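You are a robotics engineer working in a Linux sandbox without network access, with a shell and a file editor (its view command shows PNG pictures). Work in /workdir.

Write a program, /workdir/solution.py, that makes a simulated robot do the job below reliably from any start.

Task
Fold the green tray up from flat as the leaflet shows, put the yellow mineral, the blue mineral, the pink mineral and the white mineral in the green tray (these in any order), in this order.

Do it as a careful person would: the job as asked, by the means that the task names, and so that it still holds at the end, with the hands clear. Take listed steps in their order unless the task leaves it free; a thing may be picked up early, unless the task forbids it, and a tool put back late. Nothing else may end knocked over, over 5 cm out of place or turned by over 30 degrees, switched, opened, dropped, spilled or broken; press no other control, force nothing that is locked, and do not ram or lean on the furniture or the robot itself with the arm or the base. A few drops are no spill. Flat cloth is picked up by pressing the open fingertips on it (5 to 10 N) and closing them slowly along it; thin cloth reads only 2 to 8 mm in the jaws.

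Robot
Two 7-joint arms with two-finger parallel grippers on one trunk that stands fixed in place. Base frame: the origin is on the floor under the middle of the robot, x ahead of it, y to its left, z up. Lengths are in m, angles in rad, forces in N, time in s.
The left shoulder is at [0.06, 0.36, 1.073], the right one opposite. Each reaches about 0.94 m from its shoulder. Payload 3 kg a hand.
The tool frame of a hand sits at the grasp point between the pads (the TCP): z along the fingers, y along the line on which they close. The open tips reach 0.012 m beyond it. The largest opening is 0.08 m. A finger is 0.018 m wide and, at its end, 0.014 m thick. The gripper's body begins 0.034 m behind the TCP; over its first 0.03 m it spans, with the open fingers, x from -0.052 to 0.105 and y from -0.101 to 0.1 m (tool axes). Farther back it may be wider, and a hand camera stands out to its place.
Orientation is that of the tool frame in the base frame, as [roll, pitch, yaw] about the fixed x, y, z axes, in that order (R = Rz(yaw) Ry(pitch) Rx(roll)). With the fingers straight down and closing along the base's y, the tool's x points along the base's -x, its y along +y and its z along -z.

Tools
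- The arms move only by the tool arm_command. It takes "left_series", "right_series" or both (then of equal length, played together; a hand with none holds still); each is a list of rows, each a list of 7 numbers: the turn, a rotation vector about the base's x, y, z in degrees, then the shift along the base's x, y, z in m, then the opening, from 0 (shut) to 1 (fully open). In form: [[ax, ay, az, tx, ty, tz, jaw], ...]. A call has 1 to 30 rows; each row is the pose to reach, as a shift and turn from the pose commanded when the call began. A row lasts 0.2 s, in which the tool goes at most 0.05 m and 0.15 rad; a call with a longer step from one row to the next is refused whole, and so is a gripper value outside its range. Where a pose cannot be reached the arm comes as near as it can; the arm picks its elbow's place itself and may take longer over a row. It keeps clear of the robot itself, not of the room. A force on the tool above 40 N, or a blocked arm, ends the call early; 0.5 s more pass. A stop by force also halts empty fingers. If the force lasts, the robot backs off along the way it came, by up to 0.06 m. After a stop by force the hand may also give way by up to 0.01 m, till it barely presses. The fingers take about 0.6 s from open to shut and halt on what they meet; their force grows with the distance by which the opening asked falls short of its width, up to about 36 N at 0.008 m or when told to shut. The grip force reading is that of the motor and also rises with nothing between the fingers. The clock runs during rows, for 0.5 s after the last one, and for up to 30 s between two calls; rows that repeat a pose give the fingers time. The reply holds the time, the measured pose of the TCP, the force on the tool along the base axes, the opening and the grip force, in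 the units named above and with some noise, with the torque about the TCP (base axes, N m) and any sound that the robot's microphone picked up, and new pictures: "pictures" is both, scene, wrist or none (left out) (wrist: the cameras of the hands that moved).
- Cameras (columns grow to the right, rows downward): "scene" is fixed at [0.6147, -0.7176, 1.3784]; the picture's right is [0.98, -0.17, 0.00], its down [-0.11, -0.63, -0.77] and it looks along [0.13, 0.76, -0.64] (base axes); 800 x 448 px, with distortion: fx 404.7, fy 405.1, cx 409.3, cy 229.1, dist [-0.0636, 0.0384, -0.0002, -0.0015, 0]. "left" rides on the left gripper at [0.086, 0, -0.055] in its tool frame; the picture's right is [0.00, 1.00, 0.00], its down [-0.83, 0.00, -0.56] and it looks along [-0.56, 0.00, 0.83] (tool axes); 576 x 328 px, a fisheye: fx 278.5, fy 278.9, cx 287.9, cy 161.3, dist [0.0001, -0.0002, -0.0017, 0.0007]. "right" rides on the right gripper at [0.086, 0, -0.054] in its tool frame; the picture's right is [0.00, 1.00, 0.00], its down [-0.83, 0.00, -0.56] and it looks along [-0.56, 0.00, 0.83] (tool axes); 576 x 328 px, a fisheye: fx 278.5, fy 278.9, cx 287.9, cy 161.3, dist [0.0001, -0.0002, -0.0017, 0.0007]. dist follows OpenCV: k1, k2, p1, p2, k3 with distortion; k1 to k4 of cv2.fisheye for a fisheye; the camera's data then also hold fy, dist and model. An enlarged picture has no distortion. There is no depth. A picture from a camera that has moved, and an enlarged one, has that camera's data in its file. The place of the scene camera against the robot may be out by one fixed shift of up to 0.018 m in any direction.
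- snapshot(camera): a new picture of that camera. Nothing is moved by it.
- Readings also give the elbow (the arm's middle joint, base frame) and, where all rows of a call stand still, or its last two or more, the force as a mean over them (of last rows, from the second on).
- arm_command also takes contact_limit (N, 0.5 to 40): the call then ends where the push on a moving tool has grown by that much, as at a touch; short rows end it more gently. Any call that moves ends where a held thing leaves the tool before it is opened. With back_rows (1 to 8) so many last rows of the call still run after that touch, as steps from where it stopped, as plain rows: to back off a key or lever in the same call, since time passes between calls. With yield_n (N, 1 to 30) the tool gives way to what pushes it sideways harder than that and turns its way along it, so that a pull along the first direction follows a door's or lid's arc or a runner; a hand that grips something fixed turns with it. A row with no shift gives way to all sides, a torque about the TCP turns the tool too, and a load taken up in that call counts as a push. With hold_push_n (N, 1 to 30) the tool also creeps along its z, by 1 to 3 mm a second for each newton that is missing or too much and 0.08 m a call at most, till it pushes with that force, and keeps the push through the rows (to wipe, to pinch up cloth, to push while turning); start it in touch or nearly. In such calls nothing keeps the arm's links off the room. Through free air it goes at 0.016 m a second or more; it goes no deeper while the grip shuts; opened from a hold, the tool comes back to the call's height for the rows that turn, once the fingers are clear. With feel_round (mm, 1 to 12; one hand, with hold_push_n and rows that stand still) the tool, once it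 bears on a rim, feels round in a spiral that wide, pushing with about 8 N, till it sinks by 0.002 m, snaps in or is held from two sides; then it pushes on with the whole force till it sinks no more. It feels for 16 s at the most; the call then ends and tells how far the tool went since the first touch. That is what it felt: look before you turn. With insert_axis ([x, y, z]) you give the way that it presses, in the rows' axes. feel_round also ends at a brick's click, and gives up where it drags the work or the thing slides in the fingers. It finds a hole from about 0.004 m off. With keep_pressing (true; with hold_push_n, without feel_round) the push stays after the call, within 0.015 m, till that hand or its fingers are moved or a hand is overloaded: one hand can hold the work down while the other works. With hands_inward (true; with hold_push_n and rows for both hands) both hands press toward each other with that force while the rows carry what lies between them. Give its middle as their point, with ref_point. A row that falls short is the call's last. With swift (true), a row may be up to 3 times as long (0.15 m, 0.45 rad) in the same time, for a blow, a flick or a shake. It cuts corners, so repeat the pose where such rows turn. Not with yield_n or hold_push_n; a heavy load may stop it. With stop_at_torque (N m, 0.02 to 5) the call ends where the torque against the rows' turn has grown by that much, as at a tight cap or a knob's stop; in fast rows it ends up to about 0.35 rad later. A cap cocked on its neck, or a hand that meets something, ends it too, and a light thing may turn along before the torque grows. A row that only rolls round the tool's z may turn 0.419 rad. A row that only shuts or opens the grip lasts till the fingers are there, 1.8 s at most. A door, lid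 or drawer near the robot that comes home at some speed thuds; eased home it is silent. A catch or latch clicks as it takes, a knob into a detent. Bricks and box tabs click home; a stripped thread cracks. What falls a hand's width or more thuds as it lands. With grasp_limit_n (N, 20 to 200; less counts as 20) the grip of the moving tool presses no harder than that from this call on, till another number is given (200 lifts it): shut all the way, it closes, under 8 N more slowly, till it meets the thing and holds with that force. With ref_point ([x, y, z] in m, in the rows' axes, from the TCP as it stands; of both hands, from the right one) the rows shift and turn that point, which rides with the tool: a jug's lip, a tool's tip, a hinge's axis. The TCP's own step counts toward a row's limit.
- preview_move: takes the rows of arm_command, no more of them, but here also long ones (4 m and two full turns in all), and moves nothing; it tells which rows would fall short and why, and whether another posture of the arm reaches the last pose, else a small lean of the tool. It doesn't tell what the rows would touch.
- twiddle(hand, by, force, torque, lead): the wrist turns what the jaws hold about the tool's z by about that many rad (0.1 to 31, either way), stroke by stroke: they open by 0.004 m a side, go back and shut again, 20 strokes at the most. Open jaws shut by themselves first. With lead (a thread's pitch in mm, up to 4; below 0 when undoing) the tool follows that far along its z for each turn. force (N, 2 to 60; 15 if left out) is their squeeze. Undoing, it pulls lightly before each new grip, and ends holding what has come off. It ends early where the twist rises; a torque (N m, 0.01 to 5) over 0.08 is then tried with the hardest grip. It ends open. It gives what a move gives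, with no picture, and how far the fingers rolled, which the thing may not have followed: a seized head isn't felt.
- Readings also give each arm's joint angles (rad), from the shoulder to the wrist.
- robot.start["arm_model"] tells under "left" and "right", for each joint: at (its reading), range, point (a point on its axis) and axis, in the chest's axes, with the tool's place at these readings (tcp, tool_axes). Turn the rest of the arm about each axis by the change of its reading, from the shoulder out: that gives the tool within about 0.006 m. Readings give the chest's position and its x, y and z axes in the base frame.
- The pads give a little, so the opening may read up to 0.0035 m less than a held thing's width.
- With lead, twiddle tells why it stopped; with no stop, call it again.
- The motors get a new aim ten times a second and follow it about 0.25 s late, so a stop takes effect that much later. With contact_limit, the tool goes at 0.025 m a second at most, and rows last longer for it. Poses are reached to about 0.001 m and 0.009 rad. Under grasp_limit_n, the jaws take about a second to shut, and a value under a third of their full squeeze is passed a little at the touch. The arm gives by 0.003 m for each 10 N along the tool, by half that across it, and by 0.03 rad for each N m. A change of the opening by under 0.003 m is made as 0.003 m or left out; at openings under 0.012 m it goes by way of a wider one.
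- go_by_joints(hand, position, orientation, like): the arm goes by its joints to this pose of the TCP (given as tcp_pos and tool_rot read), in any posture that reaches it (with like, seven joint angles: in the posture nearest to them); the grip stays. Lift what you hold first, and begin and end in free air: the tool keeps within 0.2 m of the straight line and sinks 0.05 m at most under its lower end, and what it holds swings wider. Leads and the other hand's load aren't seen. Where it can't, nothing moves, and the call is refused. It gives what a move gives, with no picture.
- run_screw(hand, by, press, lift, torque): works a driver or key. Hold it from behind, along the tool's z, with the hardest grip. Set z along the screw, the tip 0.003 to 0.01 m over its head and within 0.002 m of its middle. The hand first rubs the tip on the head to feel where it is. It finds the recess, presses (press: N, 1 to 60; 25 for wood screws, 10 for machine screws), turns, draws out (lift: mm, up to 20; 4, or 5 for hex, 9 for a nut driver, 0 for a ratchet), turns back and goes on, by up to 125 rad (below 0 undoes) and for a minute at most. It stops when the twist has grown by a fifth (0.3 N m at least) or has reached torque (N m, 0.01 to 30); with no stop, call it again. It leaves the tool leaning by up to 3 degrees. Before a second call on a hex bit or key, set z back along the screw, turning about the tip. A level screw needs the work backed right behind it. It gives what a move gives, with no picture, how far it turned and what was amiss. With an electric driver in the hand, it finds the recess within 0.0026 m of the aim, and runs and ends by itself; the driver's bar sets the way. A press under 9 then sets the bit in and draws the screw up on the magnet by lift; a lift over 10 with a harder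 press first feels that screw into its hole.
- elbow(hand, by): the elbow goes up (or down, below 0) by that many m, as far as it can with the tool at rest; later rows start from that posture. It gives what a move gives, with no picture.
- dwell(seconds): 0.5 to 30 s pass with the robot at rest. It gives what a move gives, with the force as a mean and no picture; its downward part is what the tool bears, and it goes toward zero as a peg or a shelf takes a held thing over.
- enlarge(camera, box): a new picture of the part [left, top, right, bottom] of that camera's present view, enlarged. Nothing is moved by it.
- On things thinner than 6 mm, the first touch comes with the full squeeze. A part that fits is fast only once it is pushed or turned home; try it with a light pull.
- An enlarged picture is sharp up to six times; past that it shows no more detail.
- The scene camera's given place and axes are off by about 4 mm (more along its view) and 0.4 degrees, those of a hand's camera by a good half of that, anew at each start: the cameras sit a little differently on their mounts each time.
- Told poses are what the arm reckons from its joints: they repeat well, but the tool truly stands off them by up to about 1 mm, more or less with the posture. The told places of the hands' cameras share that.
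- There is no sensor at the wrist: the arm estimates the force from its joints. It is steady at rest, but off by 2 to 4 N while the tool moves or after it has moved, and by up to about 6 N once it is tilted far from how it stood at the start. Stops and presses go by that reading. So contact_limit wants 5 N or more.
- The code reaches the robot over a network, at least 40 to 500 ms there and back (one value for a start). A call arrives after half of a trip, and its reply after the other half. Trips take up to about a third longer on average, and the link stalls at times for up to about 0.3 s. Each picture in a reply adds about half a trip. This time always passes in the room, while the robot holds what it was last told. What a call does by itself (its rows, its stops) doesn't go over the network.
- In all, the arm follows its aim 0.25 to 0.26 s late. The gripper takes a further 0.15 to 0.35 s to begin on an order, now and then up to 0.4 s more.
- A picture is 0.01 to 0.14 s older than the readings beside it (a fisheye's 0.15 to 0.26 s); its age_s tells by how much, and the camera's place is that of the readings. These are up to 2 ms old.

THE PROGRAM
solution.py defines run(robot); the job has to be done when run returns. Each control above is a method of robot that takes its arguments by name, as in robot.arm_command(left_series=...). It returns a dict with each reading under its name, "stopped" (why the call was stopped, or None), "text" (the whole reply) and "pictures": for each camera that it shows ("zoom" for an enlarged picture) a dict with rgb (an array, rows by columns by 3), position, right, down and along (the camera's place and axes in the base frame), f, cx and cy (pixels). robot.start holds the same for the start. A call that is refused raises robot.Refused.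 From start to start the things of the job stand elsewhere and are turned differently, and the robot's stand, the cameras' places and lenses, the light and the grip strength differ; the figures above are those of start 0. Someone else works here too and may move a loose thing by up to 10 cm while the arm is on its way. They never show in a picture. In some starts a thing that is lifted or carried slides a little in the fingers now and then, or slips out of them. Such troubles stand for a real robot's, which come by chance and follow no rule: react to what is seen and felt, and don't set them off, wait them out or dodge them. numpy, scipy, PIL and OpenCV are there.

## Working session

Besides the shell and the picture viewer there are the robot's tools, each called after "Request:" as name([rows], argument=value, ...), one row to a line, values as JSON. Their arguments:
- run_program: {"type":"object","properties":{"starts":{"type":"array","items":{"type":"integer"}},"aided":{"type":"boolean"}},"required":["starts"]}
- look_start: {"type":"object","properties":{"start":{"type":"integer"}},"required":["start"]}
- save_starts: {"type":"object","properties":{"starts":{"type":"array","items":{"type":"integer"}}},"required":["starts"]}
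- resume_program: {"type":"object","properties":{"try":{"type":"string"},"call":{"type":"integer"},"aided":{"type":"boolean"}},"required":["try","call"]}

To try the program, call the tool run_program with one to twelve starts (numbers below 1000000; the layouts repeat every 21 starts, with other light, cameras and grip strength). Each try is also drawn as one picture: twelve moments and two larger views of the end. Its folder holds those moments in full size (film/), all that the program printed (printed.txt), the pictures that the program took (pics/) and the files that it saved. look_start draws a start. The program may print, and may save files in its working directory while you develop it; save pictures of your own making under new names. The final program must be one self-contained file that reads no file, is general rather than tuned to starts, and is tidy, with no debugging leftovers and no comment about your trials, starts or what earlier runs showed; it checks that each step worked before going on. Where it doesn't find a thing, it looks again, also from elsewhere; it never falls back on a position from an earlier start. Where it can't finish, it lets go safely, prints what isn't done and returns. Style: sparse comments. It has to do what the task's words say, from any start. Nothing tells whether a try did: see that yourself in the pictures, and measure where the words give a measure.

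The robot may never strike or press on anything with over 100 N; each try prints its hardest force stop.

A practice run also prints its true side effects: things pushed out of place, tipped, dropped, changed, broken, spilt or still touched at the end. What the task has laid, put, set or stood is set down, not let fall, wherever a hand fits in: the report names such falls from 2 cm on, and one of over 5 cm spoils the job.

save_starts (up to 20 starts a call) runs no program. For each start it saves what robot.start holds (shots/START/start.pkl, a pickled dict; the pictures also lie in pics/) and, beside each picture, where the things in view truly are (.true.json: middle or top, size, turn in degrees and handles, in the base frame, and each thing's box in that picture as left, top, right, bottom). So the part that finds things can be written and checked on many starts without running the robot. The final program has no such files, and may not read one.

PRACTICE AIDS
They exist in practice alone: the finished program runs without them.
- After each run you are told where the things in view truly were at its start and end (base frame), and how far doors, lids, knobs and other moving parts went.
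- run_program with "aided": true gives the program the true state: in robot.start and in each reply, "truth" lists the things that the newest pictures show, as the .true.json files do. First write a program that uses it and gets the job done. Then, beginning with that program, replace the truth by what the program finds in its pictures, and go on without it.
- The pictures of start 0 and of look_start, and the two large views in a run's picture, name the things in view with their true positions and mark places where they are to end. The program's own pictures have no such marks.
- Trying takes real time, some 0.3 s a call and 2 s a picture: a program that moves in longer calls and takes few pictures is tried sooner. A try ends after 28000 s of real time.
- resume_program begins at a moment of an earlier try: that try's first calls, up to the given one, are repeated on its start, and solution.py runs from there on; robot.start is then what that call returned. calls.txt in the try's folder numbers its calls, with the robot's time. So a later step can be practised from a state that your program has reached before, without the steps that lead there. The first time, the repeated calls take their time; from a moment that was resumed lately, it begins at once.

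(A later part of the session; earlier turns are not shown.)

```bash
cd /workdir && sed -n 1,470p solution.py
```

```text
"""Fold the roll-end card tray and stand the four minerals in it.

Tray frame: origin under the middle of the floor, u to the back wall, v to the left end, z up.
Lengths are in m and angles in degrees.
"""
from collections import Counter
from contextlib import suppress
from dataclasses import dataclass, replace
from itertools import product

import cv2
import numpy as np
from scipy.spatial.transform import Rotation

SIDES = (1, -1)
HAND = {1: "left", -1: "right"}
FRONT, BACK = -1, 1
COLOURS = ("yellow", "blue", "pink", "white")

# The blank, from hinge to hinge.
CARD = 0.003
HALF_U, HALF_V, EAR_V = 0.0615, 0.093, 0.0896
WALL, OUTER, RIM, INNER = 0.0485, 0.0485, 0.0068, 0.0468
EAR = np.array([(0.0037, 0), (0.0465, 0), (0.0447, 0.0325), (0.031, 0.057), (0.009, 0.057), (0.004, 0.052)])
SLOT = np.array([(0.019, 0.0845, CARD), (0.046, 0.0845, CARD), (0.046, 0.0885, CARD), (0.019, 0.0885, CARD)])

# A mineral about its middle, and the ways it can lie once tipped (spin about its axis, tilt).
BASE_HALF = 0.019
BASE = np.array(list(product((-BASE_HALF, BASE_HALF), (-BASE_HALF, BASE_HALF), (-0.013, -0.003))))
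CRYSTALS = np.array([(radius * np.cos(angle), radius * np.sin(angle), z) for angle in np.radians(range(0, 360, 15))
                     for radius, z in ((0.018, -0.002), (0.018, 0.005), (0.014, 0.015), (0.008, 0.022))])
TIPPED = ((0, 90), (0, 112), (45, 124))

# The gripper.
DOWN = np.diag([-1.0, 1.0, -1.0])
OPENING, TIP, FINGER_HALF, FINGER_THICK = 0.08, 0.012, 0.0089, 0.014
CAMERA_AT, CAMERA_TILT = np.array([0.086, 0, -0.055]), 34


class Setback(Exception):
    """A step did not go as planned; the robot backs off, looks and tries again."""


class LostHold(Setback):
    """What was between the jaws has left them."""


class GiveUp(Exception):
    """The job cannot be finished."""


# ---------------------------------------------------------------- geometry

def rot(axis, degrees):
    return Rotation.from_euler(axis, degrees, degrees=True).as_matrix()


def heading(degrees):
    return np.array([np.cos(np.radians(degrees)), np.sin(np.radians(degrees))])


def wrap(degrees, period=360):
    return (degrees + period / 2) % period - period / 2


@dataclass(frozen=True)
class Frame:
    """A place on the table and a turn about the vertical."""
    origin: np.ndarray
    yaw: float

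    def point(self, local):
        return self.origin + np.asarray(local) @ rot("z", self.yaw).T

    def local(self, point):
        return (np.asarray(point) - self.origin) @ rot("z", self.yaw)


def between(start, end, share):
    return Frame(start.origin + share * (end.origin - start.origin), start.yaw + share * (end.yaw - start.yaw))


def is_near(frame, goal, distance, turn):
    return np.linalg.norm(frame.origin - goal.origin) < distance and abs(frame.yaw - goal.yaw) < turn


# ---------------------------------------------------------------- pictures

class View:
    """A hand camera's picture; mount corrects the camera's told place and axes."""

    def __init__(self, picture, mount=np.zeros(6)):
        self.picture = picture
        axes = np.array([picture["right"], picture["down"], picture["along"]], float)
        self.eye = np.asarray(picture["position"], float) + mount[:3] @ axes
        self.axes = rot("xyz", mount[3:]) @ axes

    def sample(self, points, image=None):
        """The image at a grid of points, and which of them are in sight."""
        picture = self.picture
        x, y, z = np.moveaxis((points - self.eye) @ self.axes.T, -1, 0)
        radius = np.hypot(x, y) + 1e-9
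        angle = np.arctan2(radius, z)
        scale = angle * np.polyval([*picture["dist"][3::-1], 1], angle ** 2) / radius
        column = (picture["cx"] + picture["f"] * x * scale).astype(np.float32)
        row = (picture["cy"] + picture["fy"] * y * scale).astype(np.float32)
        height, width = picture["rgb"].shape[:2]
        fingers = (y * scale > 0.23) & ((abs(x * scale) > 0.28) | (y * scale > 0.5))
        seen = (angle < 1.02) & (column > 1) & (row > 1) & (column < width - 2) & (row < height - 2) & ~fingers
        image = picture["rgb"].astype(np.float32) if image is None else image
        return cv2.remap(image, column, row, cv2.INTER_LINEAR), seen


class Grid:
    """A level raster; rows run along x and columns along y."""

    def __init__(self, low, high, z, cell):
        self.low, self.z, self.cell = np.asarray(low, float), z, cell
        x, y = np.meshgrid(*(np.arange(a, b, cell) for a, b in zip(low, high)), indexing="ij")
        self.points = np.dstack([x, y, np.full_like(x, z)])

    def cast(self, eye, points):
        """Where points appear on the raster from eye, as column and row."""
        hit = eye + (points - eye) * (self.z - eye[2]) / (points[..., 2:] - eye[2])
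        return ((hit[..., :2] - self.low) / self.cell)[..., ::-1]


def blur(image, sigma):
    return cv2.GaussianBlur(image.astype(np.float32), (0, 0), sigma)


def greenness(rgb):
    """The share of each pixel that is green card; its outline lies midway between the colours on either side."""
    r, g, b = np.moveaxis(blur(rgb, 0.8), -1, 0)
    card = cv2.medianBlur((g - np.maximum(r, 0.85 * b) > 0.17 * g + 2).astype(np.uint8), 3)
    window = cv2.getStructuringElement(cv2.MORPH_ELLIPSE, (7, 7))
    low, high = cv2.erode(g - r, window), cv2.dilate(g - r, window)
    share = np.clip(2 * (g - r - low) / (high - low + 1e-3) - 0.5, 0, 1)
    border = cv2.morphologyEx(card, cv2.MORPH_GRADIENT, np.ones((5, 5), np.uint8)) > 0
    return np.where(border, share, card).astype(np.float32)


def least_squares(residual, start, mean, spread, steps, rounds):
    """Gauss-Newton with finite differences and a normal prior on each unknown."""
    def stacked(x):
        return np.concatenate([residual(x), (x - mean) / spread])

    x, r = start, stacked(start)
    for _ in range(rounds):
        slope = np.array([stacked(x + step) - stacked(x - step) for step in np.diag(steps)]).T / 2
        move = -np.linalg.solve(slope.T @ slope, slope.T @ r) * steps
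        trials = [(x + move * gain, stacked(x + move * gain)) for gain in (0.5, 1, 2)]
        best, best_r = min(trials, key=lambda trial: trial[1] @ trial[1])
        if best_r @ best_r > 0.999 * (r @ r):
            break
        x, r = best, best_r
    return x


# ---------------------------------------------------------------- the tray as seen

WALL_AT = {FRONT: 0, BACK: 1}
EAR_AT = {(FRONT, 1): 2, (BACK, 1): 3, (FRONT, -1): 4, (BACK, -1): 5}
END_AT = {1: slice(6, 9), -1: slice(9, 12)}
END_SHAPES = ((0, 0, 0), (15, 5, 1), (35, 8, 1), (55, 12, 5), (52, 30, 10), (52, 51, 59), (90, 90, 90))
SOME_TURN, ANY_TURN = range(-40, 41, 8), range(-88, 89, 8)


@dataclass(frozen=True)
class Tray(Frame):
    """The card's place and the angles of its twelve creases, 0 when flat."""
    folds: np.ndarray

    def wall(self, side):
        return self.folds[WALL_AT[side]]

    def ear(self, side, end):
        return self.folds[EAR_AT[side, end]]

    def end(self, end):
        return self.folds[END_AT[end]]

    def folded(self, where, angles):
        folds = self.folds.copy()
        folds[where] = angles
        return replace(self, folds=folds)

    def panels(self):
        """Outline, normal and bare upper edge of each panel, in the tray frame."""
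        u, v, z = np.eye(3)
        reach_u, reach_v = HALF_U + CARD / 2, HALF_V + CARD / 2
        corners = np.array([(-1, -1, 0), (1, -1, 0), (1, 1, 0), (-1, 1, 0)])
        panels = [(corners * (reach_u, reach_v, 0) + z * CARD / 2, z, None)]
        for side in SIDES:
            c, s = heading(self.wall(side))
            hinge, up, inward = side * HALF_U * u + z * CARD / 2, side * c * u + s * z, c * z - side * s * u
            outline = hinge + np.array([(0, -EAR_V), (WALL, -EAR_V), (WALL, EAR_V), (0, EAR_V)]) @ [up, v]
            panels.append((outline, inward, outline[1:3] if s > 0.5 else None))
            for end in SIDES:
                c, e = heading(self.ear(side, end))
                outline = hinge + end * EAR_V * v + EAR @ [up, end * c * v + e * inward]
                bare = s > 0.5 and self.end(end)[0] < 80
                panels.append((outline, c * inward - end * e * v, outline[1:4] if bare else None))
        for end in SIDES:
            hinge = end * HALF_V * v + z * CARD / 2
            sizes = ((OUTER, 0.0638, 0.0638), (RIM, 0.0597, 0.0597), (INNER, 0.0597, 0.057))
            for (length, near, far), angle in zip(sizes, np.cumsum(self.end(end))):
                c, s = heading(angle)
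                along = end * c * v + s * z
                outline = hinge + np.array([(0, -near), (length, -far), (length, far), (0, near)]) @ [along, u]
                panels.append((outline, c * z - end * s * v, None))
                hinge = hinge + length * along
        return panels

    def draw(self, grid, eye):
        """The share of each cell that looks green from eye."""
        fine = 4
        rows, columns = grid.points.shape[:2]
        canvas = np.zeros((rows * fine, columns * fine), np.uint8)
        turn, local_eye = rot("z", self.yaw).T, self.local(eye)
        faces, strips = [], []
        for outline, normal, edge in self.panels():
            half = normal * CARD / 2
            faces.append(outline + half * np.sign((local_eye - outline[0]) @ normal))
            if edge is not None:
                strips.append(np.vstack([edge + half, edge[::-1] - half]))
        slots = [SLOT * (side, end, 1) for side, end in EAR_AT]
        for shapes, value in ((faces[:1], 255), (slots, 0), (faces[1:], 255), (strips, 0)):
            for shape in shapes:
                cells = (grid.cast(eye, self.origin + shape @ turn) + 0.5) * fine - 0.5
                cv2.fillPoly(canvas, [np.round(cells * 16).astype(np.int32)], value, shift=4)
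        return cv2.resize(canvas, (columns, rows), interpolation=cv2.INTER_AREA).astype(np.float32) / 255


def around(tray, reach=0.25, cell=0.002):
    return Grid(tray.origin[:2] - reach, tray.origin[:2] + reach, tray.origin[2] + CARD, cell)


def steepness(view, grid):
    rays = grid.points - view.eye
    return (rays[..., 2] ** 2 / np.sum(rays ** 2, axis=2)).astype(np.float32)


def green_map(view, green, grid):
    """The eye, the green on the grid, and a weight that favours steep lines of sight."""
    cells, seen = view.sample(grid.points, green)
    return view.eye, cells, seen * steepness(view, grid)


def green_maps(views, grid, minerals=()):
    maps = [green_map(view, greenness(view.picture["rgb"]), grid) for view in views]
    for (eye, _, seen), place in product(maps, minerals):
        for z in (0.005, 0.025):
            middle = np.round(grid.cast(eye, place + (0, 0, z))).astype(int)
            cv2.circle(seen, middle.tolist(), round(0.028 / grid.cell), 0, -1)
    return maps


def mismatch(tray, grid, maps, sigma):
    step = max(1, int(sigma))
    return np.concatenate([blur((tray.draw(grid, eye) - green) * seen, sigma)[::step, ::step].ravel() * step
                           for eye, green, seen in maps])


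def search_tray(views, tray, turns):
    """The best coarse place for the tray as it is folded, within 0.2 m."""
    near, wide = around(tray, 0.24, 0.005), around(tray, 0.44, 0.005)
    votes = [(eye, ((2 * green - 1) * seen).astype(np.float32)) for eye, green, seen in green_maps(views, wide)]
    found = []
    for turn in turns:
        trial = replace(tray, yaw=tray.yaw + turn)
        score = sum(cv2.matchTemplate(vote, trial.draw(near, eye), cv2.TM_CCORR) for eye, vote in votes)
        shift = wide.low + np.array(np.unravel_index(score.argmax(), score.shape)) * wide.cell - near.low
        found.append((score.max(), replace(trial, origin=trial.origin + [*shift, 0])))
    return max(found, key=lambda pair: pair[0])[1]


def choose_folds(tray, grid, maps):
    """Try each crease at the angles at which card comes to rest."""
    options = [(at, (0, 24, 45, 65, 84)) for at in WALL_AT.values()]
    options += [(at, END_SHAPES) for at in END_AT.values()]
    options += [(EAR_AT[side, end], (-7, 25, 50, 72, 92, 110)) for side, end in EAR_AT if tray.wall(side) > 45]
    for where, angles in options:
        trials = [tray] + [tray.folded(where, angle) for angle in angles]
        costs = [np.sum(mismatch(trial, grid, maps, 1) ** 2) for trial in trials]
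        costs[0] -= 3
        tray = trials[int(np.argmin(costs))]
    return tray


def refine_tray(tray, grid, maps, sigma):
    loose = np.flatnonzero(tray.folds)

    def unpack(x):
        return replace(tray.folded(loose, x[3:]), origin=np.array([x[0], x[1], tray.origin[2]]), yaw=x[2])

    start = np.array([*tray.origin[:2], tray.yaw, *tray.folds[loose]])
    spread = np.array([1, 1, 100] + [6] * len(loose))
    steps = np.array([0.0005, 0.0005, 0.2] + [1] * len(loose)) * sigma
    return unpack(least_squares(lambda x: mismatch(unpack(x), grid, maps, sigma), start, start, spread, steps, 6))


def fit_tray(views, expected, minerals=(), turns=SOME_TURN):
    """The tray's place and folds, or None where the pictures do not bear the model out."""
    tray = search_tray(views, expected, turns)
    grid = around(tray)
    maps = green_maps(views, grid, minerals)
    for sigma in (3, 1):
        tray = refine_tray(choose_folds(tray, grid, maps), grid, maps, sigma)
    drawn = [(tray.draw(grid, eye) * seen, green) for eye, green, seen in maps]
    area = sum(shape.sum() for shape, _ in drawn)
    agreed = sum((shape * green).sum() for shape, green in drawn)
    return tray if area * grid.cell ** 2 > 0.01 and agreed > 0.7 * area else None


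def calibrate(pictures, blank):
    """Each hand camera's offset on its mount, from pictures of the flat blank taken from several sides."""
    grid = around(blank)
    greens = {side: [greenness(picture["rgb"]) for picture in pictures[side]] for side in SIDES}

    def residual(x):
        trial = replace(blank, origin=np.array([x[0], x[1], blank.origin[2]]), yaw=x[2])
        maps = [green_map(View(picture, mount), green, grid) for side, mount in zip(SIDES, x[3:].reshape(2, 6))
                for picture, green in zip(pictures[side], greens[side])]
        return mismatch(trial, grid, maps, 1)

    start = np.array([*blank.origin[:2], blank.yaw] + [0] * 12)
    spread = np.array([1, 1, 100] + ([0.002, 0.002, 0.004] + [0.15] * 3) * 2)
    steps = np.array([0.0005, 0.0005, 0.2] + ([0.0005] * 3 + [0.1] * 3) * 2)
    return dict(zip(SIDES, least_squares(residual, start, start, spread, steps, 3)[3:].reshape(2, 6)))


# ---------------------------------------------------------------- the table and the minerals as seen

@dataclass(frozen=True)
class Table:
    top: float
    front: float
    right: float
    left: float

    def holds(self, points, margin):
        x, y = points[..., 0], points[..., 1]
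        return (x > self.front + margin) & (y > self.right + margin) & (y < self.left - margin)


def ramp(value, zero, one):
    return np.clip((value - zero) / (one - zero), 0, 1)


def ring_mean(image, grid, inner, outer):
    reach = int(outer / grid.cell) + 1
    radius = np.hypot(*np.mgrid[-reach:reach + 1, -reach:reach + 1]) * grid.cell
    kernel = ((radius >= inner) & (radius <= outer)).astype(np.float32)
    return cv2.filter2D(image.astype(np.float32), -1, kernel / kernel.sum())


def find_blank(views):
    """The flat blank, at the height at which two views agree on its green."""
    greens = [greenness(view.picture["rgb"]) for view in views]

    def shared(z):
        grid = Grid((0.35, -0.5), (1.0, 0.5), z, 0.005)
        (_, a, seen_a), (_, b, seen_b) = (green_map(view, green, grid) for view, green in zip(views, greens))
        both = (seen_a > 0) & (seen_b > 0)
        return np.sum(a * b * both) / (np.sum(np.maximum(a, b) * both) + 100), grid, a * b * both

    _, grid, green = max((shared(z) for z in np.arange(0.6, 0.9, 0.003)), key=lambda found: found[0])
    middle = grid.points[np.unravel_index(blur(green, 12).argmax(), green.shape)] - (0, 0, CARD)
    return fit_tray(views, Tray(middle, 0, np.zeros(12)), turns=ANY_TURN)


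def find_edge(view, start, outward, half, contrast):
    """Where the table top ends: at the first strong line off the card on the way out from start."""
    way = start + np.arange(0.1, 0.6, 0.002)[:, None] * outward
    rgb, seen = view.sample(way[:, None] + np.arange(-half, half, 0.002)[:, None] * np.cross(outward, (0, 0, 1)))
    tone, bare = np.log(rgb + 12), seen & (blur(greenness(rgb), 2) < 0.1)
    both = bare[4:] & bare[:-4]
    change = np.ma.median(np.ma.masked_array(tone[4:] - tone[:-4], np.dstack([~both] * 3)), axis=1)
    strength = abs(change.filled(0)).max(axis=1) * (both.mean(axis=1) > 0.4)
    first = np.argmax(strength > contrast)
    if strength[first] <= contrast:
        raise Setback("an edge of the table is not to be seen")
    return way[2 + first + strength[first:first + 5].argmax()]


def find_table(views, middle):
    x, y, _ = np.eye(3)
    front = np.mean([find_edge(views[side], middle, -x, 0.3, 0.14)[0] for side in SIDES])
    left, right = (find_edge(views[side], middle, side * y, 0.12, 0.3)[1] for side in SIDES)
    return Table(middle[2], front, right, left)


def crystal_colours(rgb):
    """For each mineral, how far each pixel has its colour."""
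    r, g, b = np.moveaxis(blur(np.log(rgb + 4), 1), -1, 0)
    return {"yellow": ramp(g - b - 1.3 * abs(r - g), 0.25, 0.55) * ramp(r - g, -0.15, 0),
            "blue": ramp(b - g, 0.12, 0.35) * ramp(r - g, 0.35, 0.2),
            "pink": ramp(r - g - 1.5 * np.maximum(g - b, 0), 0.3, 0.55),
            "white": ramp(np.hypot(r - g - 0.07, g - b - 0.07), 0.26, 0.14) * ramp(g, 2.9, 3.5)}


def edges(tone, floor):
    """Each cell's edge strength, and the cosine and sine of twice the edge's direction."""
    across, down = cv2.Sobel(tone, -1, 1, 0) / 8, cv2.Sobel(tone, -1, 0, 1) / 8
    parts = np.dstack([across ** 2 + down ** 2, across ** 2 - down ** 2, 2 * across * down])
    return parts / (parts[..., :1] + floor ** 2)


def facets(rgb, grid):
    """How far edges of all directions meet round each cell, as they do in crystals but not in glare."""
    field, found = edges(blur(np.log(rgb[..., 1] + 12), 0.6), 0.1), 1
    for ring in ((0, 0.014), (0.014, 0.028)):
        strength, cos, sin = np.moveaxis(ring_mean(field, grid, *ring), -1, 0)
        found = found * np.maximum(strength - np.hypot(cos, sin), 0)
    return np.sqrt(found)


def crystal_scores(rgb, grid, radius):
    """For each mineral, how well a patch of that radius round each cell passes for its crystals."""
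    return {colour: 1.7 * ring_mean(match, grid, 0, 0.78 * radius) ** 2 * facets(rgb, grid) if colour == "white"
            else ring_mean(match, grid, 0, radius) - ring_mean(match, grid, 0.03, 0.045)
            for colour, match in crystal_colours(rgb).items()}


def find_minerals(views, table, glimpse=False):
    """The rough place of each mineral in sight. A tipped one may give only a glimpse of its crystals, in one view."""
    grid = Grid((table.front, table.right), (table.front + 0.5, table.left), table.top + 0.02, 0.002)
    scores, weights = [], []
    for view in views:
        rgb, seen = view.sample(grid.points)
        scores.append(crystal_scores(rgb, grid, 0.008 if glimpse else 0.018))
        weights.append((ring_mean(seen, grid, 0, 0.022) > 0.95) * steepness(view, grid) ** 2)
    found, free, weights = {}, table.holds(grid.points, 0.015), np.array(weights)
    for colour in COLOURS:
        layers = np.array([score[colour] for score in scores])
        if glimpse:
            score = blur(np.max(layers * (weights > 0.25), axis=0), 1) * free
        else:
            score = blur(np.sum(layers * weights, axis=0) / (weights.sum(axis=0) + 0.01), 2) * free
        best = np.unravel_index(score.argmax(), score.shape)
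        if score[best] > (0.6 if glimpse else 0.45):
            found[colour] = np.array([*grid.points[best][:2], table.top])
            free &= np.linalg.norm(grid.points - grid.points[best], axis=2) > 0.03
    return found


def fit_base(view, colour, place):
    """The place and turn of a mineral's black base, upright or tipped, from a close look; None if it is not there."""
    wide, near = (Grid(place[:2] - reach, place[:2] + reach, place[2] + 0.01, 0.0007) for reach in (0.07, 0.05))
    rgb, seen = view.sample(wide.points)
    match = crystal_colours(rgb)[colour]
    lines = edges(blur(np.log(rgb[..., 0] + 8), 0.7), 0.04)[..., 1:] * seen[..., None]

    def outline(points):
        canvas = np.zeros(near.points.shape[:2], np.float32)
        hull = cv2.convexHull(np.round(near.cast(view.eye, points) * 16).astype(np.int32))
        return cv2.fillConvexPoly(canvas, hull, 1, shift=4)

    def trial(spin, tilt, yaw):
        turn = rot("zyz", (spin, tilt, yaw))
        middle = place - (0, 0, (BASE @ turn[2]).min())
        corners, dome = middle + BASE @ turn.T, outline(middle + CRYSTALS @ turn.T)
        facing = int((view.eye - middle) @ turn[:, 2] > 0)
        model = edges(blur(outline(corners) + outline(corners[facing::2]), 0.8), 0.15)[..., 1:]
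        if facing:
            model *= blur(dome, 1.5)[..., None] < 0.2
        else:
            dome *= 1 - outline(corners)
        score = (cv2.matchTemplate(lines, model, cv2.TM_CCORR) / 200
```

```bash
cd /workdir && sed -n 470,940p solution.py
```

```text
        score = (cv2.matchTemplate(lines, model, cv2.TM_CCORR) / 200
                 + cv2.matchTemplate(match, blur(dome, 2) - blur(dome, 6), cv2.TM_CCORR) / 300)
        shift = wide.low + np.array(np.unravel_index(score.argmax(), score.shape)) * wide.cell - near.low
        return score.max() + 0.25 * (tilt == 0), Frame(place + [*shift, 0], yaw)

    found = [trial(0, 0, yaw) for yaw in range(-45, 45, 3)]
    found += [trial(spin, tilt, yaw) for spin, tilt in TIPPED for yaw in range(0, 360, 10)]
    score, base = max(found, key=lambda pair: pair[0])
    return base if score > 1.1 else None


# ---------------------------------------------------------------- the arms

# Joint angles while the hands look down on the table.
ELBOW_OUT = {1: [-0.95, 0.66, 1.5, 1.89, -0.58, 1.39, 0.75], -1: [-1.09, 0.39, 1.43, 1.97, -0.34, 1.29, 0.48]}


@dataclass(frozen=True)
class Pose:
    """Where a TCP is, the tool's axes, and the gap between the jaws."""
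    place: np.ndarray
    axes: np.ndarray
    gap: float

    def shifted(self, shift):
        return replace(self, place=self.place + shift)

    def raised(self, height):
        return self.shifted((0, 0, height))

    def backed(self, distance):
        return self.shifted(-distance * self.axes[:, 2])

    def opened(self, gap):
        return replace(self, gap=gap)

    def turn_to(self, other):
        return Rotation.from_matrix(other.axes @ self.axes.T).as_rotvec()

    def toward(self, other, share):
        return Pose(self.place + share * (other.place - self.place),
                    Rotation.from_rotvec(share * self.turn_to(other)).as_matrix() @ self.axes,
                    self.gap + share * (other.gap - self.gap))

    def row_to(self, other):
        row = [*np.degrees(self.turn_to(other)), *(other.place - self.place), np.clip(other.gap / OPENING, 0, 1)]
        return [float(number) for number in row]


def leaning(azimuth, lean=0):
    """Tool axes with the fingers down and tilted toward an azimuth, the camera trailing."""
    return rot("z", azimuth) @ rot("y", -lean) @ DOWN


def hand_at(frame, point, axes, gap, part=(0, 0, TIP)):
    """The pose that brings a part of the hand to a point of the frame."""
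    axes = rot("z", frame.yaw) @ axes
    return Pose(frame.point(point) - axes @ part, axes, gap)


def camera_at(eye, azimuth, pitch):
    axes = leaning(azimuth, 90 - CAMERA_TILT - pitch)
    return Pose(np.asarray(eye) - axes @ CAMERA_AT, axes, OPENING)


def camera_on(point, azimuth, distance):
    return camera_at(point + distance * np.array([*heading(azimuth) * -heading(64)[0], heading(64)[1]]), azimuth, 64)


class Arms:
    """Moves both hands through poses, and remembers what each was last told."""

    def __init__(self, robot):
        self.robot, self.reading, self.clicks = robot, robot.start, 0
        self.aim = {side: self.pose(side) for side in SIDES}
        self.shoulder = {side: np.add(robot.start["arm_model"][HAND[side]]["point"][0], robot.start["chest position"])
                         for side in SIDES}

    def pose(self, side):
        axes = Rotation.from_euler("xyz", self.reading[f"{HAND[side]}_tool_rot"]).as_matrix()
        return Pose(np.array(self.reading[f"{HAND[side]}_tcp_pos"]), axes, self.gap(side))

    def gap(self, side):
        return self.reading[f"{HAND[side]}_finger_gap"]

    def push(self, side):
        """How hard the hand presses downward."""
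        return self.reading[f"{HAND[side]}_wrist_force"][2]

    def stretch(self, side, points):
        """The level distance from the shoulder."""
        return np.linalg.norm((points - self.shoulder[side])[..., :2], axis=-1)

    def drawn_in(self, side, pose, stretch):
        """The pose, brought toward the shoulder if it lies farther out than stretch."""
        excess = max(1 - stretch / self.stretch(side, pose.place), 0)
        return pose.shifted((self.shoulder[side] - pose.place) * (excess, excess, 0))

    def wait(self, seconds):
        self.reading = self.robot.dwell(seconds=seconds)
        self.clicks += self.heard_clicks()

    def heard_clicks(self):
        return sum(line.count("click") for line in self.reading["text"].splitlines() if line.startswith("heard"))

    def rows(self, routes, step, turn):
        """The routes cut into rows, as many for one hand as for the other."""
        last = {side: self.aim[side] for side in routes}
        for poses in zip(*routes.values()):
            goal = dict(zip(routes, poses))
            count = max(max(np.linalg.norm(goal[side].place - last[side].place) / step,
                            np.linalg.norm(last[side].turn_to(goal[side])) / turn) for side in routes)
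            count = max(1, int(np.ceil(count - 1e-6)))
            for row in range(1, count + 1):
                yield {side: last[side].toward(goal[side], row / count) for side in routes}
            last = goal

    def move(self, routes, step=0.04, turn=0.14, pictures="none", **options):
        """Follow a list of poses with each hand given; True if a contact_limit ended the move."""
        rows = list(self.rows(routes, step, turn))
        while rows:
            part, rows = rows[:30], rows[30:]
            series = {f"{HAND[side]}_series": [self.aim[side].row_to(row[side]) for row in part] for side in routes}
            self.reading = self.robot.arm_command(**series, pictures="none" if rows else pictures, **options)
            self.clicks += self.heard_clicks()
            self.aim.update(part[-1])
            stopped = self.reading["stopped"]
            if stopped or "out of reach" in self.reading["text"]:
                self.settle(routes)
                if not stopped:
                    raise Setback("a pose was out of reach")
                if "left the tool" in stopped:
                    raise LostHold("what the hand held got away")
                if "contact_limit" not in options:
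                    raise Setback("a hand met something")
                return True
        return False

    def travel(self, routes, **options):
        """A move that ends at rest in free air, where the readings put the aims right."""
        self.move({side: poses + poses[-1:] for side, poses in routes.items()}, **options)
        self.settle(routes)

    def look_from(self, routes):
        """Take pictures at the ends of the routes, or as near to them as the hands get."""
        try:
            self.travel(routes, pictures="wrist")
        except Setback:
            self.travel({side: [self.aim[side]] for side in routes}, pictures="wrist")

    def reach(self, side, pose):
        """The last stretch to a pose near the work, given up at a touch."""
        if self.move({side: [pose]}, step=0.005, contact_limit=8):
            raise Setback("a finger came down on something")

    def settle(self, sides):
        for side in sides:
            self.aim[side] = self.pose(side).opened(self.aim[side].gap)

    def step_aside(self, side):
        self.travel({side: [self.aim[side].shifted((0, 0.14 * side, 0))]})

    def spread_elbows(self):
        """With the elbows out, the forearms leave each other room."""
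        for side in SIDES:
            hand, high = HAND[side], self.pose(side).place[2] > self.shoulder[side][2] - 0.1
            if high and abs(np.subtract(self.reading[f"{hand}_joint angles"], ELBOW_OUT[side])).max() > 0.25:
                with suppress(self.robot.Refused):
                    self.reading = self.robot.go_by_joints(hand=hand, position=self.reading[f"{hand}_tcp_pos"],
                                                           orientation=self.reading[f"{hand}_tool_rot"],
                                                           like=ELBOW_OUT[side])
                self.settle([side])

    def grip(self, side, gap):
        """Set the jaws where the hand stands; the gap that they reach."""
        self.move({side: [self.aim[side].opened(gap)] * 3})
        return self.gap(side)

    def picture(self, side):
        return self.reading["pictures"][HAND[side]]


# ---------------------------------------------------------------- folding
# Card springs back, so each crease is bent far past square and held there.

TOE = (-FINGER_HALF, 0, TIP)
HOVER = 0.13
LIFT_V = -0.055
TABS = 2


def standing(tray, u, v, azimuth, lean, gap):
    """Open fingertips stood on the flat card."""
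    return hand_at(tray, (u, v, CARD), leaning(azimuth, lean), gap, (FINGER_HALF * (lean > 0), 0, TIP))


def hold_down(arms, side, pose, depth):
    arms.travel({side: [pose.raised(0.06)]})
    arms.reach(side, pose.raised(0.008))
    arms.move({side: [pose.raised(-depth)]}, step=0.004)
    if arms.push(side) < 4 or arms.pose(side).place[2] > pose.place[2] + 0.008:
        raise Setback("the hand does not hold the card flat")


def under_flap(angle, lean, length, reach):
    """Where the toe goes for the finger to bear on a flap's free edge: outward from the hinge, and up."""
    edge = length * heading(angle) + CARD / 2 * ((0, 1) - heading(angle + 90))
    return edge - reach * heading(max(angle, 90 - lean))


def lifting(tray, side, angle, lean, hinge=HALF_U, length=WALL, extra=0):
    """A shut hand that holds a long wall at an angle; extra makes up for the give of card and arm."""
    reach = np.interp(angle, (0, 50, 120), (0.026 if side == FRONT else 0.011, 0.011, 0.009))
    out, z = under_flap(angle, lean, length, reach)
    cos, sin = heading(angle)
    point = (side * (hinge + out - extra * sin), LIFT_V, z + extra * min(cos, 0))
    return hand_at(tray, point, leaning(90 + 90 * side, lean), 0.008, TOE)


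def outward(tray, side, distance):
    return np.array([*heading(tray.yaw), 0]) * side * distance


def drag(arms, tray, goal):
    """Slide the blank under the fingertips. Only on a small panel have they the leverage to turn it, and it lags."""
    after = between(tray, goal, min(1, 50 / (abs(goal.yaw - tray.yaw) + 1)))
    way = [between(tray, after, share) for share in np.linspace(0, 1, 8)]
    poses = [standing(place, 0, HALF_V + OUTER / 2, -90 + 0.4 * (place.yaw - way[4].yaw), 0, OPENING) for place in way]
    arms.step_aside(-1)
    arms.travel({1: [poses[0].raised(HOVER)]})
    hold_down(arms, 1, poses[0], 0.005)
    arms.move({1: [pose.raised(-0.005) for pose in (*poses, poses[-1])] + [poses[-1].raised(0.02)]},
              step=0.008, turn=0.06)
    return replace(tray, origin=after.origin, yaw=after.yaw)


def crease_back_wall(arms, tray):
    """Pin the back wall and tip the rest of the blank up by the front wall, which overhangs the table."""
    def tipped(angle):
        return lifting(tray, FRONT, angle, np.interp(angle, (10, 45), (25, 42)), -HALF_U, 2 * HALF_U + WALL)

    pin, clear = standing(tray, 0.089, LIFT_V, 180, 8, 0.056), tipped(0).shifted(outward(tray, FRONT, 0.03))
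    arms.travel({-1: [pin.raised(HOVER)], 1: [clear.raised(HOVER)]})
    hold_down(arms, -1, pin, 0.008)
    arms.travel({1: [clear.raised(0.05)]})
    arms.reach(1, clear)
    arms.move({1: [tipped(angle) for angle in (*range(0, 56, 5), 58, 58)]}, step=0.012)
    arms.wait(8)
    arms.move({1: [tipped(angle) for angle in range(55, -1, -5)] + [clear]}, step=0.02)
    arms.move({-1: [pin.raised(0.017), pin.raised(0.05).shifted(outward(tray, FRONT, 0.03))]}, step=0.01)
    return tray.folded(WALL_AT[BACK], 28)


def raise_wall(arms, tray, side):
    """One hand holds the floor while the other, from under a long wall, folds it over."""
    def at(angle):
        lean = 25 if side == FRONT else np.interp(angle, (30, 90), (3, 25))
        return lifting(tray, side, angle, lean, extra=np.interp(angle, (30, 60, 136), (0, 0.003, 0.009)))

    def holding(u):
        return standing(tray, -side * u, -0.005, 90 - 90 * side, 8 if side == FRONT else 5, 0.056)

    worker, holder = -side, side
    first = int(max(tray.wall(side) - 5, 0 if side == FRONT else 20))
    near, far = holding(0.005), holding(0.035 if side == FRONT else 0.03)
    clear = at(first).shifted(outward(tray, side, 0.03 if side == FRONT else 0.015))
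    arms.travel({worker: [clear.raised(HOVER)], holder: [near.raised(HOVER)]})
    hold_down(arms, holder, near, 0.008)
    arms.travel({worker: [clear.raised(0.05)]})
    arms.reach(worker, clear)
    # The first bend needs the holder near the crease, the rest needs it out of the way.
    arms.move({worker: [at(angle) for angle in (*range(first, 90, 5), 90, 90, 75, 60, 45, 35)]}, step=0.008)
    arms.move({holder: [near.raised(0.012), far.raised(0.012), far.raised(-0.008)]}, step=0.005)
    arms.move({worker: [at(angle) for angle in (*range(40, 136, 5), 136)]}, step=0.008)
    arms.wait(10)
    arms.move({worker: [lifting(tray, side, angle, 25) for angle in range(130, 59, -10)]}, step=0.01)
    arms.move({hand: [arms.aim[hand].raised(0.06)] for hand in SIDES}, step=0.02)
    return tray.folded([WALL_AT[side], EAR_AT[side, 1], EAR_AT[side, -1]], (84, -7, -7))


def pinching(tray, v, azimuth, gap):
    """Jaws either side of the upper part of the front wall."""
    cos, sin = heading(tray.wall(FRONT))
    point = (-HALF_U - 0.038 * cos, v, CARD / 2 + 0.038 * sin)
    return hand_at(tray, point, rot("y", tray.wall(FRONT) - 90) @ leaning(azimuth), gap, (0, 0, 0))


def pinch(arms, side, pose):
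    arms.travel({side: [pose.backed(0.07), pose.backed(0.03)]})
    arms.reach(side, pose)
    if not 0.001 < arms.grip(side, 0) < 0.007:
        raise Setback("the jaws missed the wall")


def unpinch(arms, side, pose):
    arms.grip(side, pose.gap)
    arms.move({side: [pose.backed(0.07)]}, step=0.02)


def carry(arms, tray, goal):
    after = replace(tray, origin=goal.origin, yaw=goal.yaw)
    start, end = (pinching(place, 0, -90, 0.032) for place in (tray, after))
    arms.step_aside(-1)
    arms.travel({1: [start.backed(HOVER)]})
    pinch(arms, 1, start)
    arms.move({1: [start.opened(0).raised(0.012), end.opened(0).raised(0.012)]}, step=0.012, turn=0.08)
    arms.move({1: [end.opened(0)]}, step=0.005)
    unpinch(arms, 1, end)
    return after


def fold_ears(arms, tray, end, sides):
    """Swing the ears at one end in, with the other hand holding the floor."""
    def at(side, angle, clearance=0, z=0.026):
        c, s = heading(tray.wall(side))
        up, inward, along = np.array([side * c, 0, s]), np.array([-side * s, 0, c]), np.array([0, end, 0])
        cos, sin = heading(angle)
        ear, outside = cos * along + sin * inward, sin * along - cos * inward
        stand_off = CARD / 2 + 0.013 * abs(outside[0]) + FINGER_HALF * abs(outside[1]) + clearance
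        point = np.array([side * HALF_U, end * EAR_V, 0]) + 0.03 * up + 0.034 * ear + stand_off * outside
        return hand_at(tray, (*point[:2], z), leaning(-90 * end, 12), 0)

    hold = standing(tray, 0, -end * 0.045, 90 * end, 0, 0.068)
    arms.travel({end: [at(sides[0], 0, 0.018, HOVER)], -end: [hold.raised(HOVER).shifted((0, -end * 0.06, 0))]})
    hold_down(arms, -end, hold, 0.009)
    for side in sides:
        arms.travel({end: [at(side, 0, 0.018, 0.075)]})
        arms.reach(end, at(side, 0, 0.018))
        arms.move({end: [at(side, angle) for angle in (*range(0, 150, 10), 150)]}, step=0.008)
        arms.wait(10)
        arms.move({end: [at(side, angle) for angle in range(140, 59, -20)] + [at(side, 60, 0, 0.075)]}, step=0.015)
    arms.move({-end: [hold.raised(0.06)]}, step=0.02)
    return tray.folded([EAR_AT[side, end] for side in sides], 88)


def crease_end(arms, tray, end):
    """Lift the tray, slip a finger under an end flap, and set the tray down so that the flap stays up."""
    def at(angle, rise=0, away=0):
        out, z = under_flap(angle, 20, OUTER + RIM + INNER - np.interp(angle, (0, 30), (0, 0.002)), 0.016)
        return hand_at(tray, (0, end * (HALF_V + out + away), z + rise), leaning(-90 * end, 20), 0, TOE)

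    lift, shares = 0.035, np.linspace(0, 1, 8)[1:]
    grip = pinching(tray, -end * 0.02, 90 * end, 0.032)
    shut = grip.opened(0)
    arms.travel({end: [at(0, HOVER, 0.025)], -end: [grip.backed(0.1)]})
    pinch(arms, -end, grip)
    arms.move({-end: [shut.raised(lift)], end: [at(0, 0.06, 0.025)]}, step=0.015)
    arms.move({end: [at(0, lift, 0.02), at(0, lift)]}, step=0.01)
    arms.move({-end: [shut.raised(lift - (lift + 0.002) * share) for share in shares],
               end: [at(30 * share, lift * (1 - share)) for share in shares]}, step=0.01)
    arms.move({end: [at(angle) for angle in range(35, 76, 5)]}, step=0.01)
    arms.wait(5)
    arms.move({end: [at(angle) for angle in range(65, 14, -10)] + [at(15, 0.01, 0.02), at(15, 0.1, 0.02)]}, step=0.02)
    unpinch(arms, -end, grip)
    return tray.folded(END_AT[end], (35, 8, 1))


def forking(tray, end, v, z, lean, gap):
    """Jaws that close along the tray, with the inner jaw's tip at v and z."""
    return hand_at(tray, (0, end * v, z), rot("x", -end * lean) @ DOWN, gap, (0, -end * gap / 2, TIP))


def rolling_way(tray, end):
    """The back of the inner jaw lifts the flap by its edge, bends it over the ears and comes to lie on top."""
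    def under(angle, away=0):
        out, z = under_flap(angle, 20, OUTER + RIM + INNER, 0.012) + FINGER_THICK * heading(-20)
        return forking(tray, end, HALF_V + out + away, z, 20, 0.04)

    def over(outer, inner, lean, gap):
        point = ((HALF_V, CARD / 2) + 0.048 * heading(outer) + 0.006 * heading((outer + inner) / 2)
                 + 0.031 * heading(inner) + CARD / 2 * heading(inner - 90))
        return forking(tray, end, *(point + 0.012 * heading(-lean) * ramp(inner + lean, 180, 150)), lean, gap)

    first = int(min(tray.end(end)[0], 45))
    # The jaws widen so that the outer one comes down clear of the rim.
    slopes = ((65, 92, 20, 0.04), (80, 115, 20, 0.04), (88, 135, 25, 0.046), (91, 155, 25, 0.046),
              (91, 175, 25, 0.046), (91, 190, 22, 0.041))
    return [[under(first, 0.02)], [under(angle) for angle in range(first, 61, 5)], *([over(*at)] for at in slopes)]


def gathering_way(tray, end):
    """Wide jaws take in an end that has been rolled and has sprung open; the outer jaw stands it up."""
    def at(v, z, gap):
        return forking(tray, end, *((v, z) - gap * heading(-27)), 27, gap)

    outer = HALF_V + OUTER * heading(tray.end(end)[0])[0] + 0.01
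    stages = ((outer, 0.028, OPENING), (HALF_V, 0.034, OPENING), (HALF_V, 0.034, 0.06), (HALF_V, 0.032, 0.042),
              (HALF_V, 0.02, 0.038))
    return [[at(*stage)] for stage in stages]


def roll_end(arms, tray, end):
    """Roll an end flap over the ears and down inside, with the other hand holding the floor."""
    (start,), *way = (gathering_way if sum(tray.end(end)[1:]) > 85 else rolling_way)(tray, end)
    hold = standing(tray, 0, -end * 0.055, 90 * end, 0, 0.068)
    arms.travel({end: [start.raised(0.07)], -end: [hold.raised(HOVER)]})
    hold_down(arms, -end, hold, 0.006)
    arms.reach(end, start)
    for poses in way:
        with suppress(LostHold):
            arms.move({end: poses}, step=0.008)
        if arms.push(end) > 20:
            raise Setback("the flap does not give")
    arms.move({-end: [hold.raised(0.06), hold.raised(HOVER).shifted((0, -end * 0.095, 0))]}, step=0.02)
    for z, lean, gap in ((0.036, 12, 0.036), (0.026, 3, 0.032)):
        tuck(arms, tray, end, z, gap, lean)
    return latch_end(arms, tray, end)


def tuck(arms, tray, end, z, gap, lean=0):
    """Straddle an end wall with the outer jaw against it; a jolt does no harm while the jaws stay well down."""
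    width = max(gap, 0.011)
    pose = forking(tray, end, HALF_V + CARD / 2 - width * heading(lean)[0], z, lean, width).opened(gap)
    try:
        with suppress(LostHold):
            arms.move({end: [pose] * 3}, step=0.004)
    except Setback:
        if tray.local(arms.pose(end).place)[2] - TIP > OUTER / 2:
            raise
    return arms.gap(end)


def press_tabs(arms, tray, end, squeeze, depth):
    """The palm bears on the rim. The tabs sink under a light squeeze, or at the moment when a full one eases."""
    heights = (0.012, 0.012, 0.009) if squeeze else (0.004, 0.004)
    tuck(arms, tray, end, heights[0], arms.aim[end].gap)
    for z in (*heights[1:], -depth):
        tuck(arms, tray, end, z, squeeze)
    tuck(arms, tray, end, -depth, 0.0135)


def latch_end(arms, tray, end):
    """Squeeze the rolled end till its tabs are over their slots, and press till they click."""
    before = arms.clicks
    for z, gap in ((0.022, 0.025), (0.013, 0.025), (0.012, 0.018)):
        tuck(arms, tray, end, z, gap)
    for _ in range(5):
        thickness = tuck(arms, tray, end, 0.012, 0)
        tuck(arms, tray, end, 0.012, thickness + 0.0035)
        if thickness < 0.0115:
            break
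    else:
        raise Setback("the inner wall is stuck")
    light = thickness + 0.0004
    for squeeze, depth in ((0, 0.001), (light, 0.004), (light, 0.005), (0, 0.003), (light, 0.006), (0, 0.004)):
        if arms.clicks < before + TABS:
            press_tabs(arms, tray, end, squeeze, depth)
    press_tabs(arms, tray, end, 0, 0.001)
    # The tabs click a little before they are right down.
    for depth in (0.004, 0.006, 0.008, 0.01):
        tuck(arms, tray, end, -depth, 0.0135)
        if arms.push(end) > 22 or arms.reading["stopped"]:
            break
    tuck(arms, tray, end, 0.02, 0.02)
    arms.move({end: [arms.aim[end].opened(0.035)] * 2 + [arms.aim[end].opened(0.035).raised(0.06)]}, step=0.02)
    return tray.folded(END_AT[end], 90)


def press_end(arms, tray, end):
    """Come down astride an end that is rolled in but has not clicked home."""
    astride = forking(tray, end, HALF_V - 0.026, 0.026, 0, 0.036)
    arms.step_aside(-end)
    arms.travel({end: [astride.raised(0.06)]})
    arms.reach(end, astride)
    return latch_end(arms, tray, end)


# ---------------------------------------------------------------- handling minerals

EASY_REACH, FULL_REACH = 0.785, 0.895
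GRIP_HEIGHT, CARRY_HEIGHT = 0.002, 0.065
```

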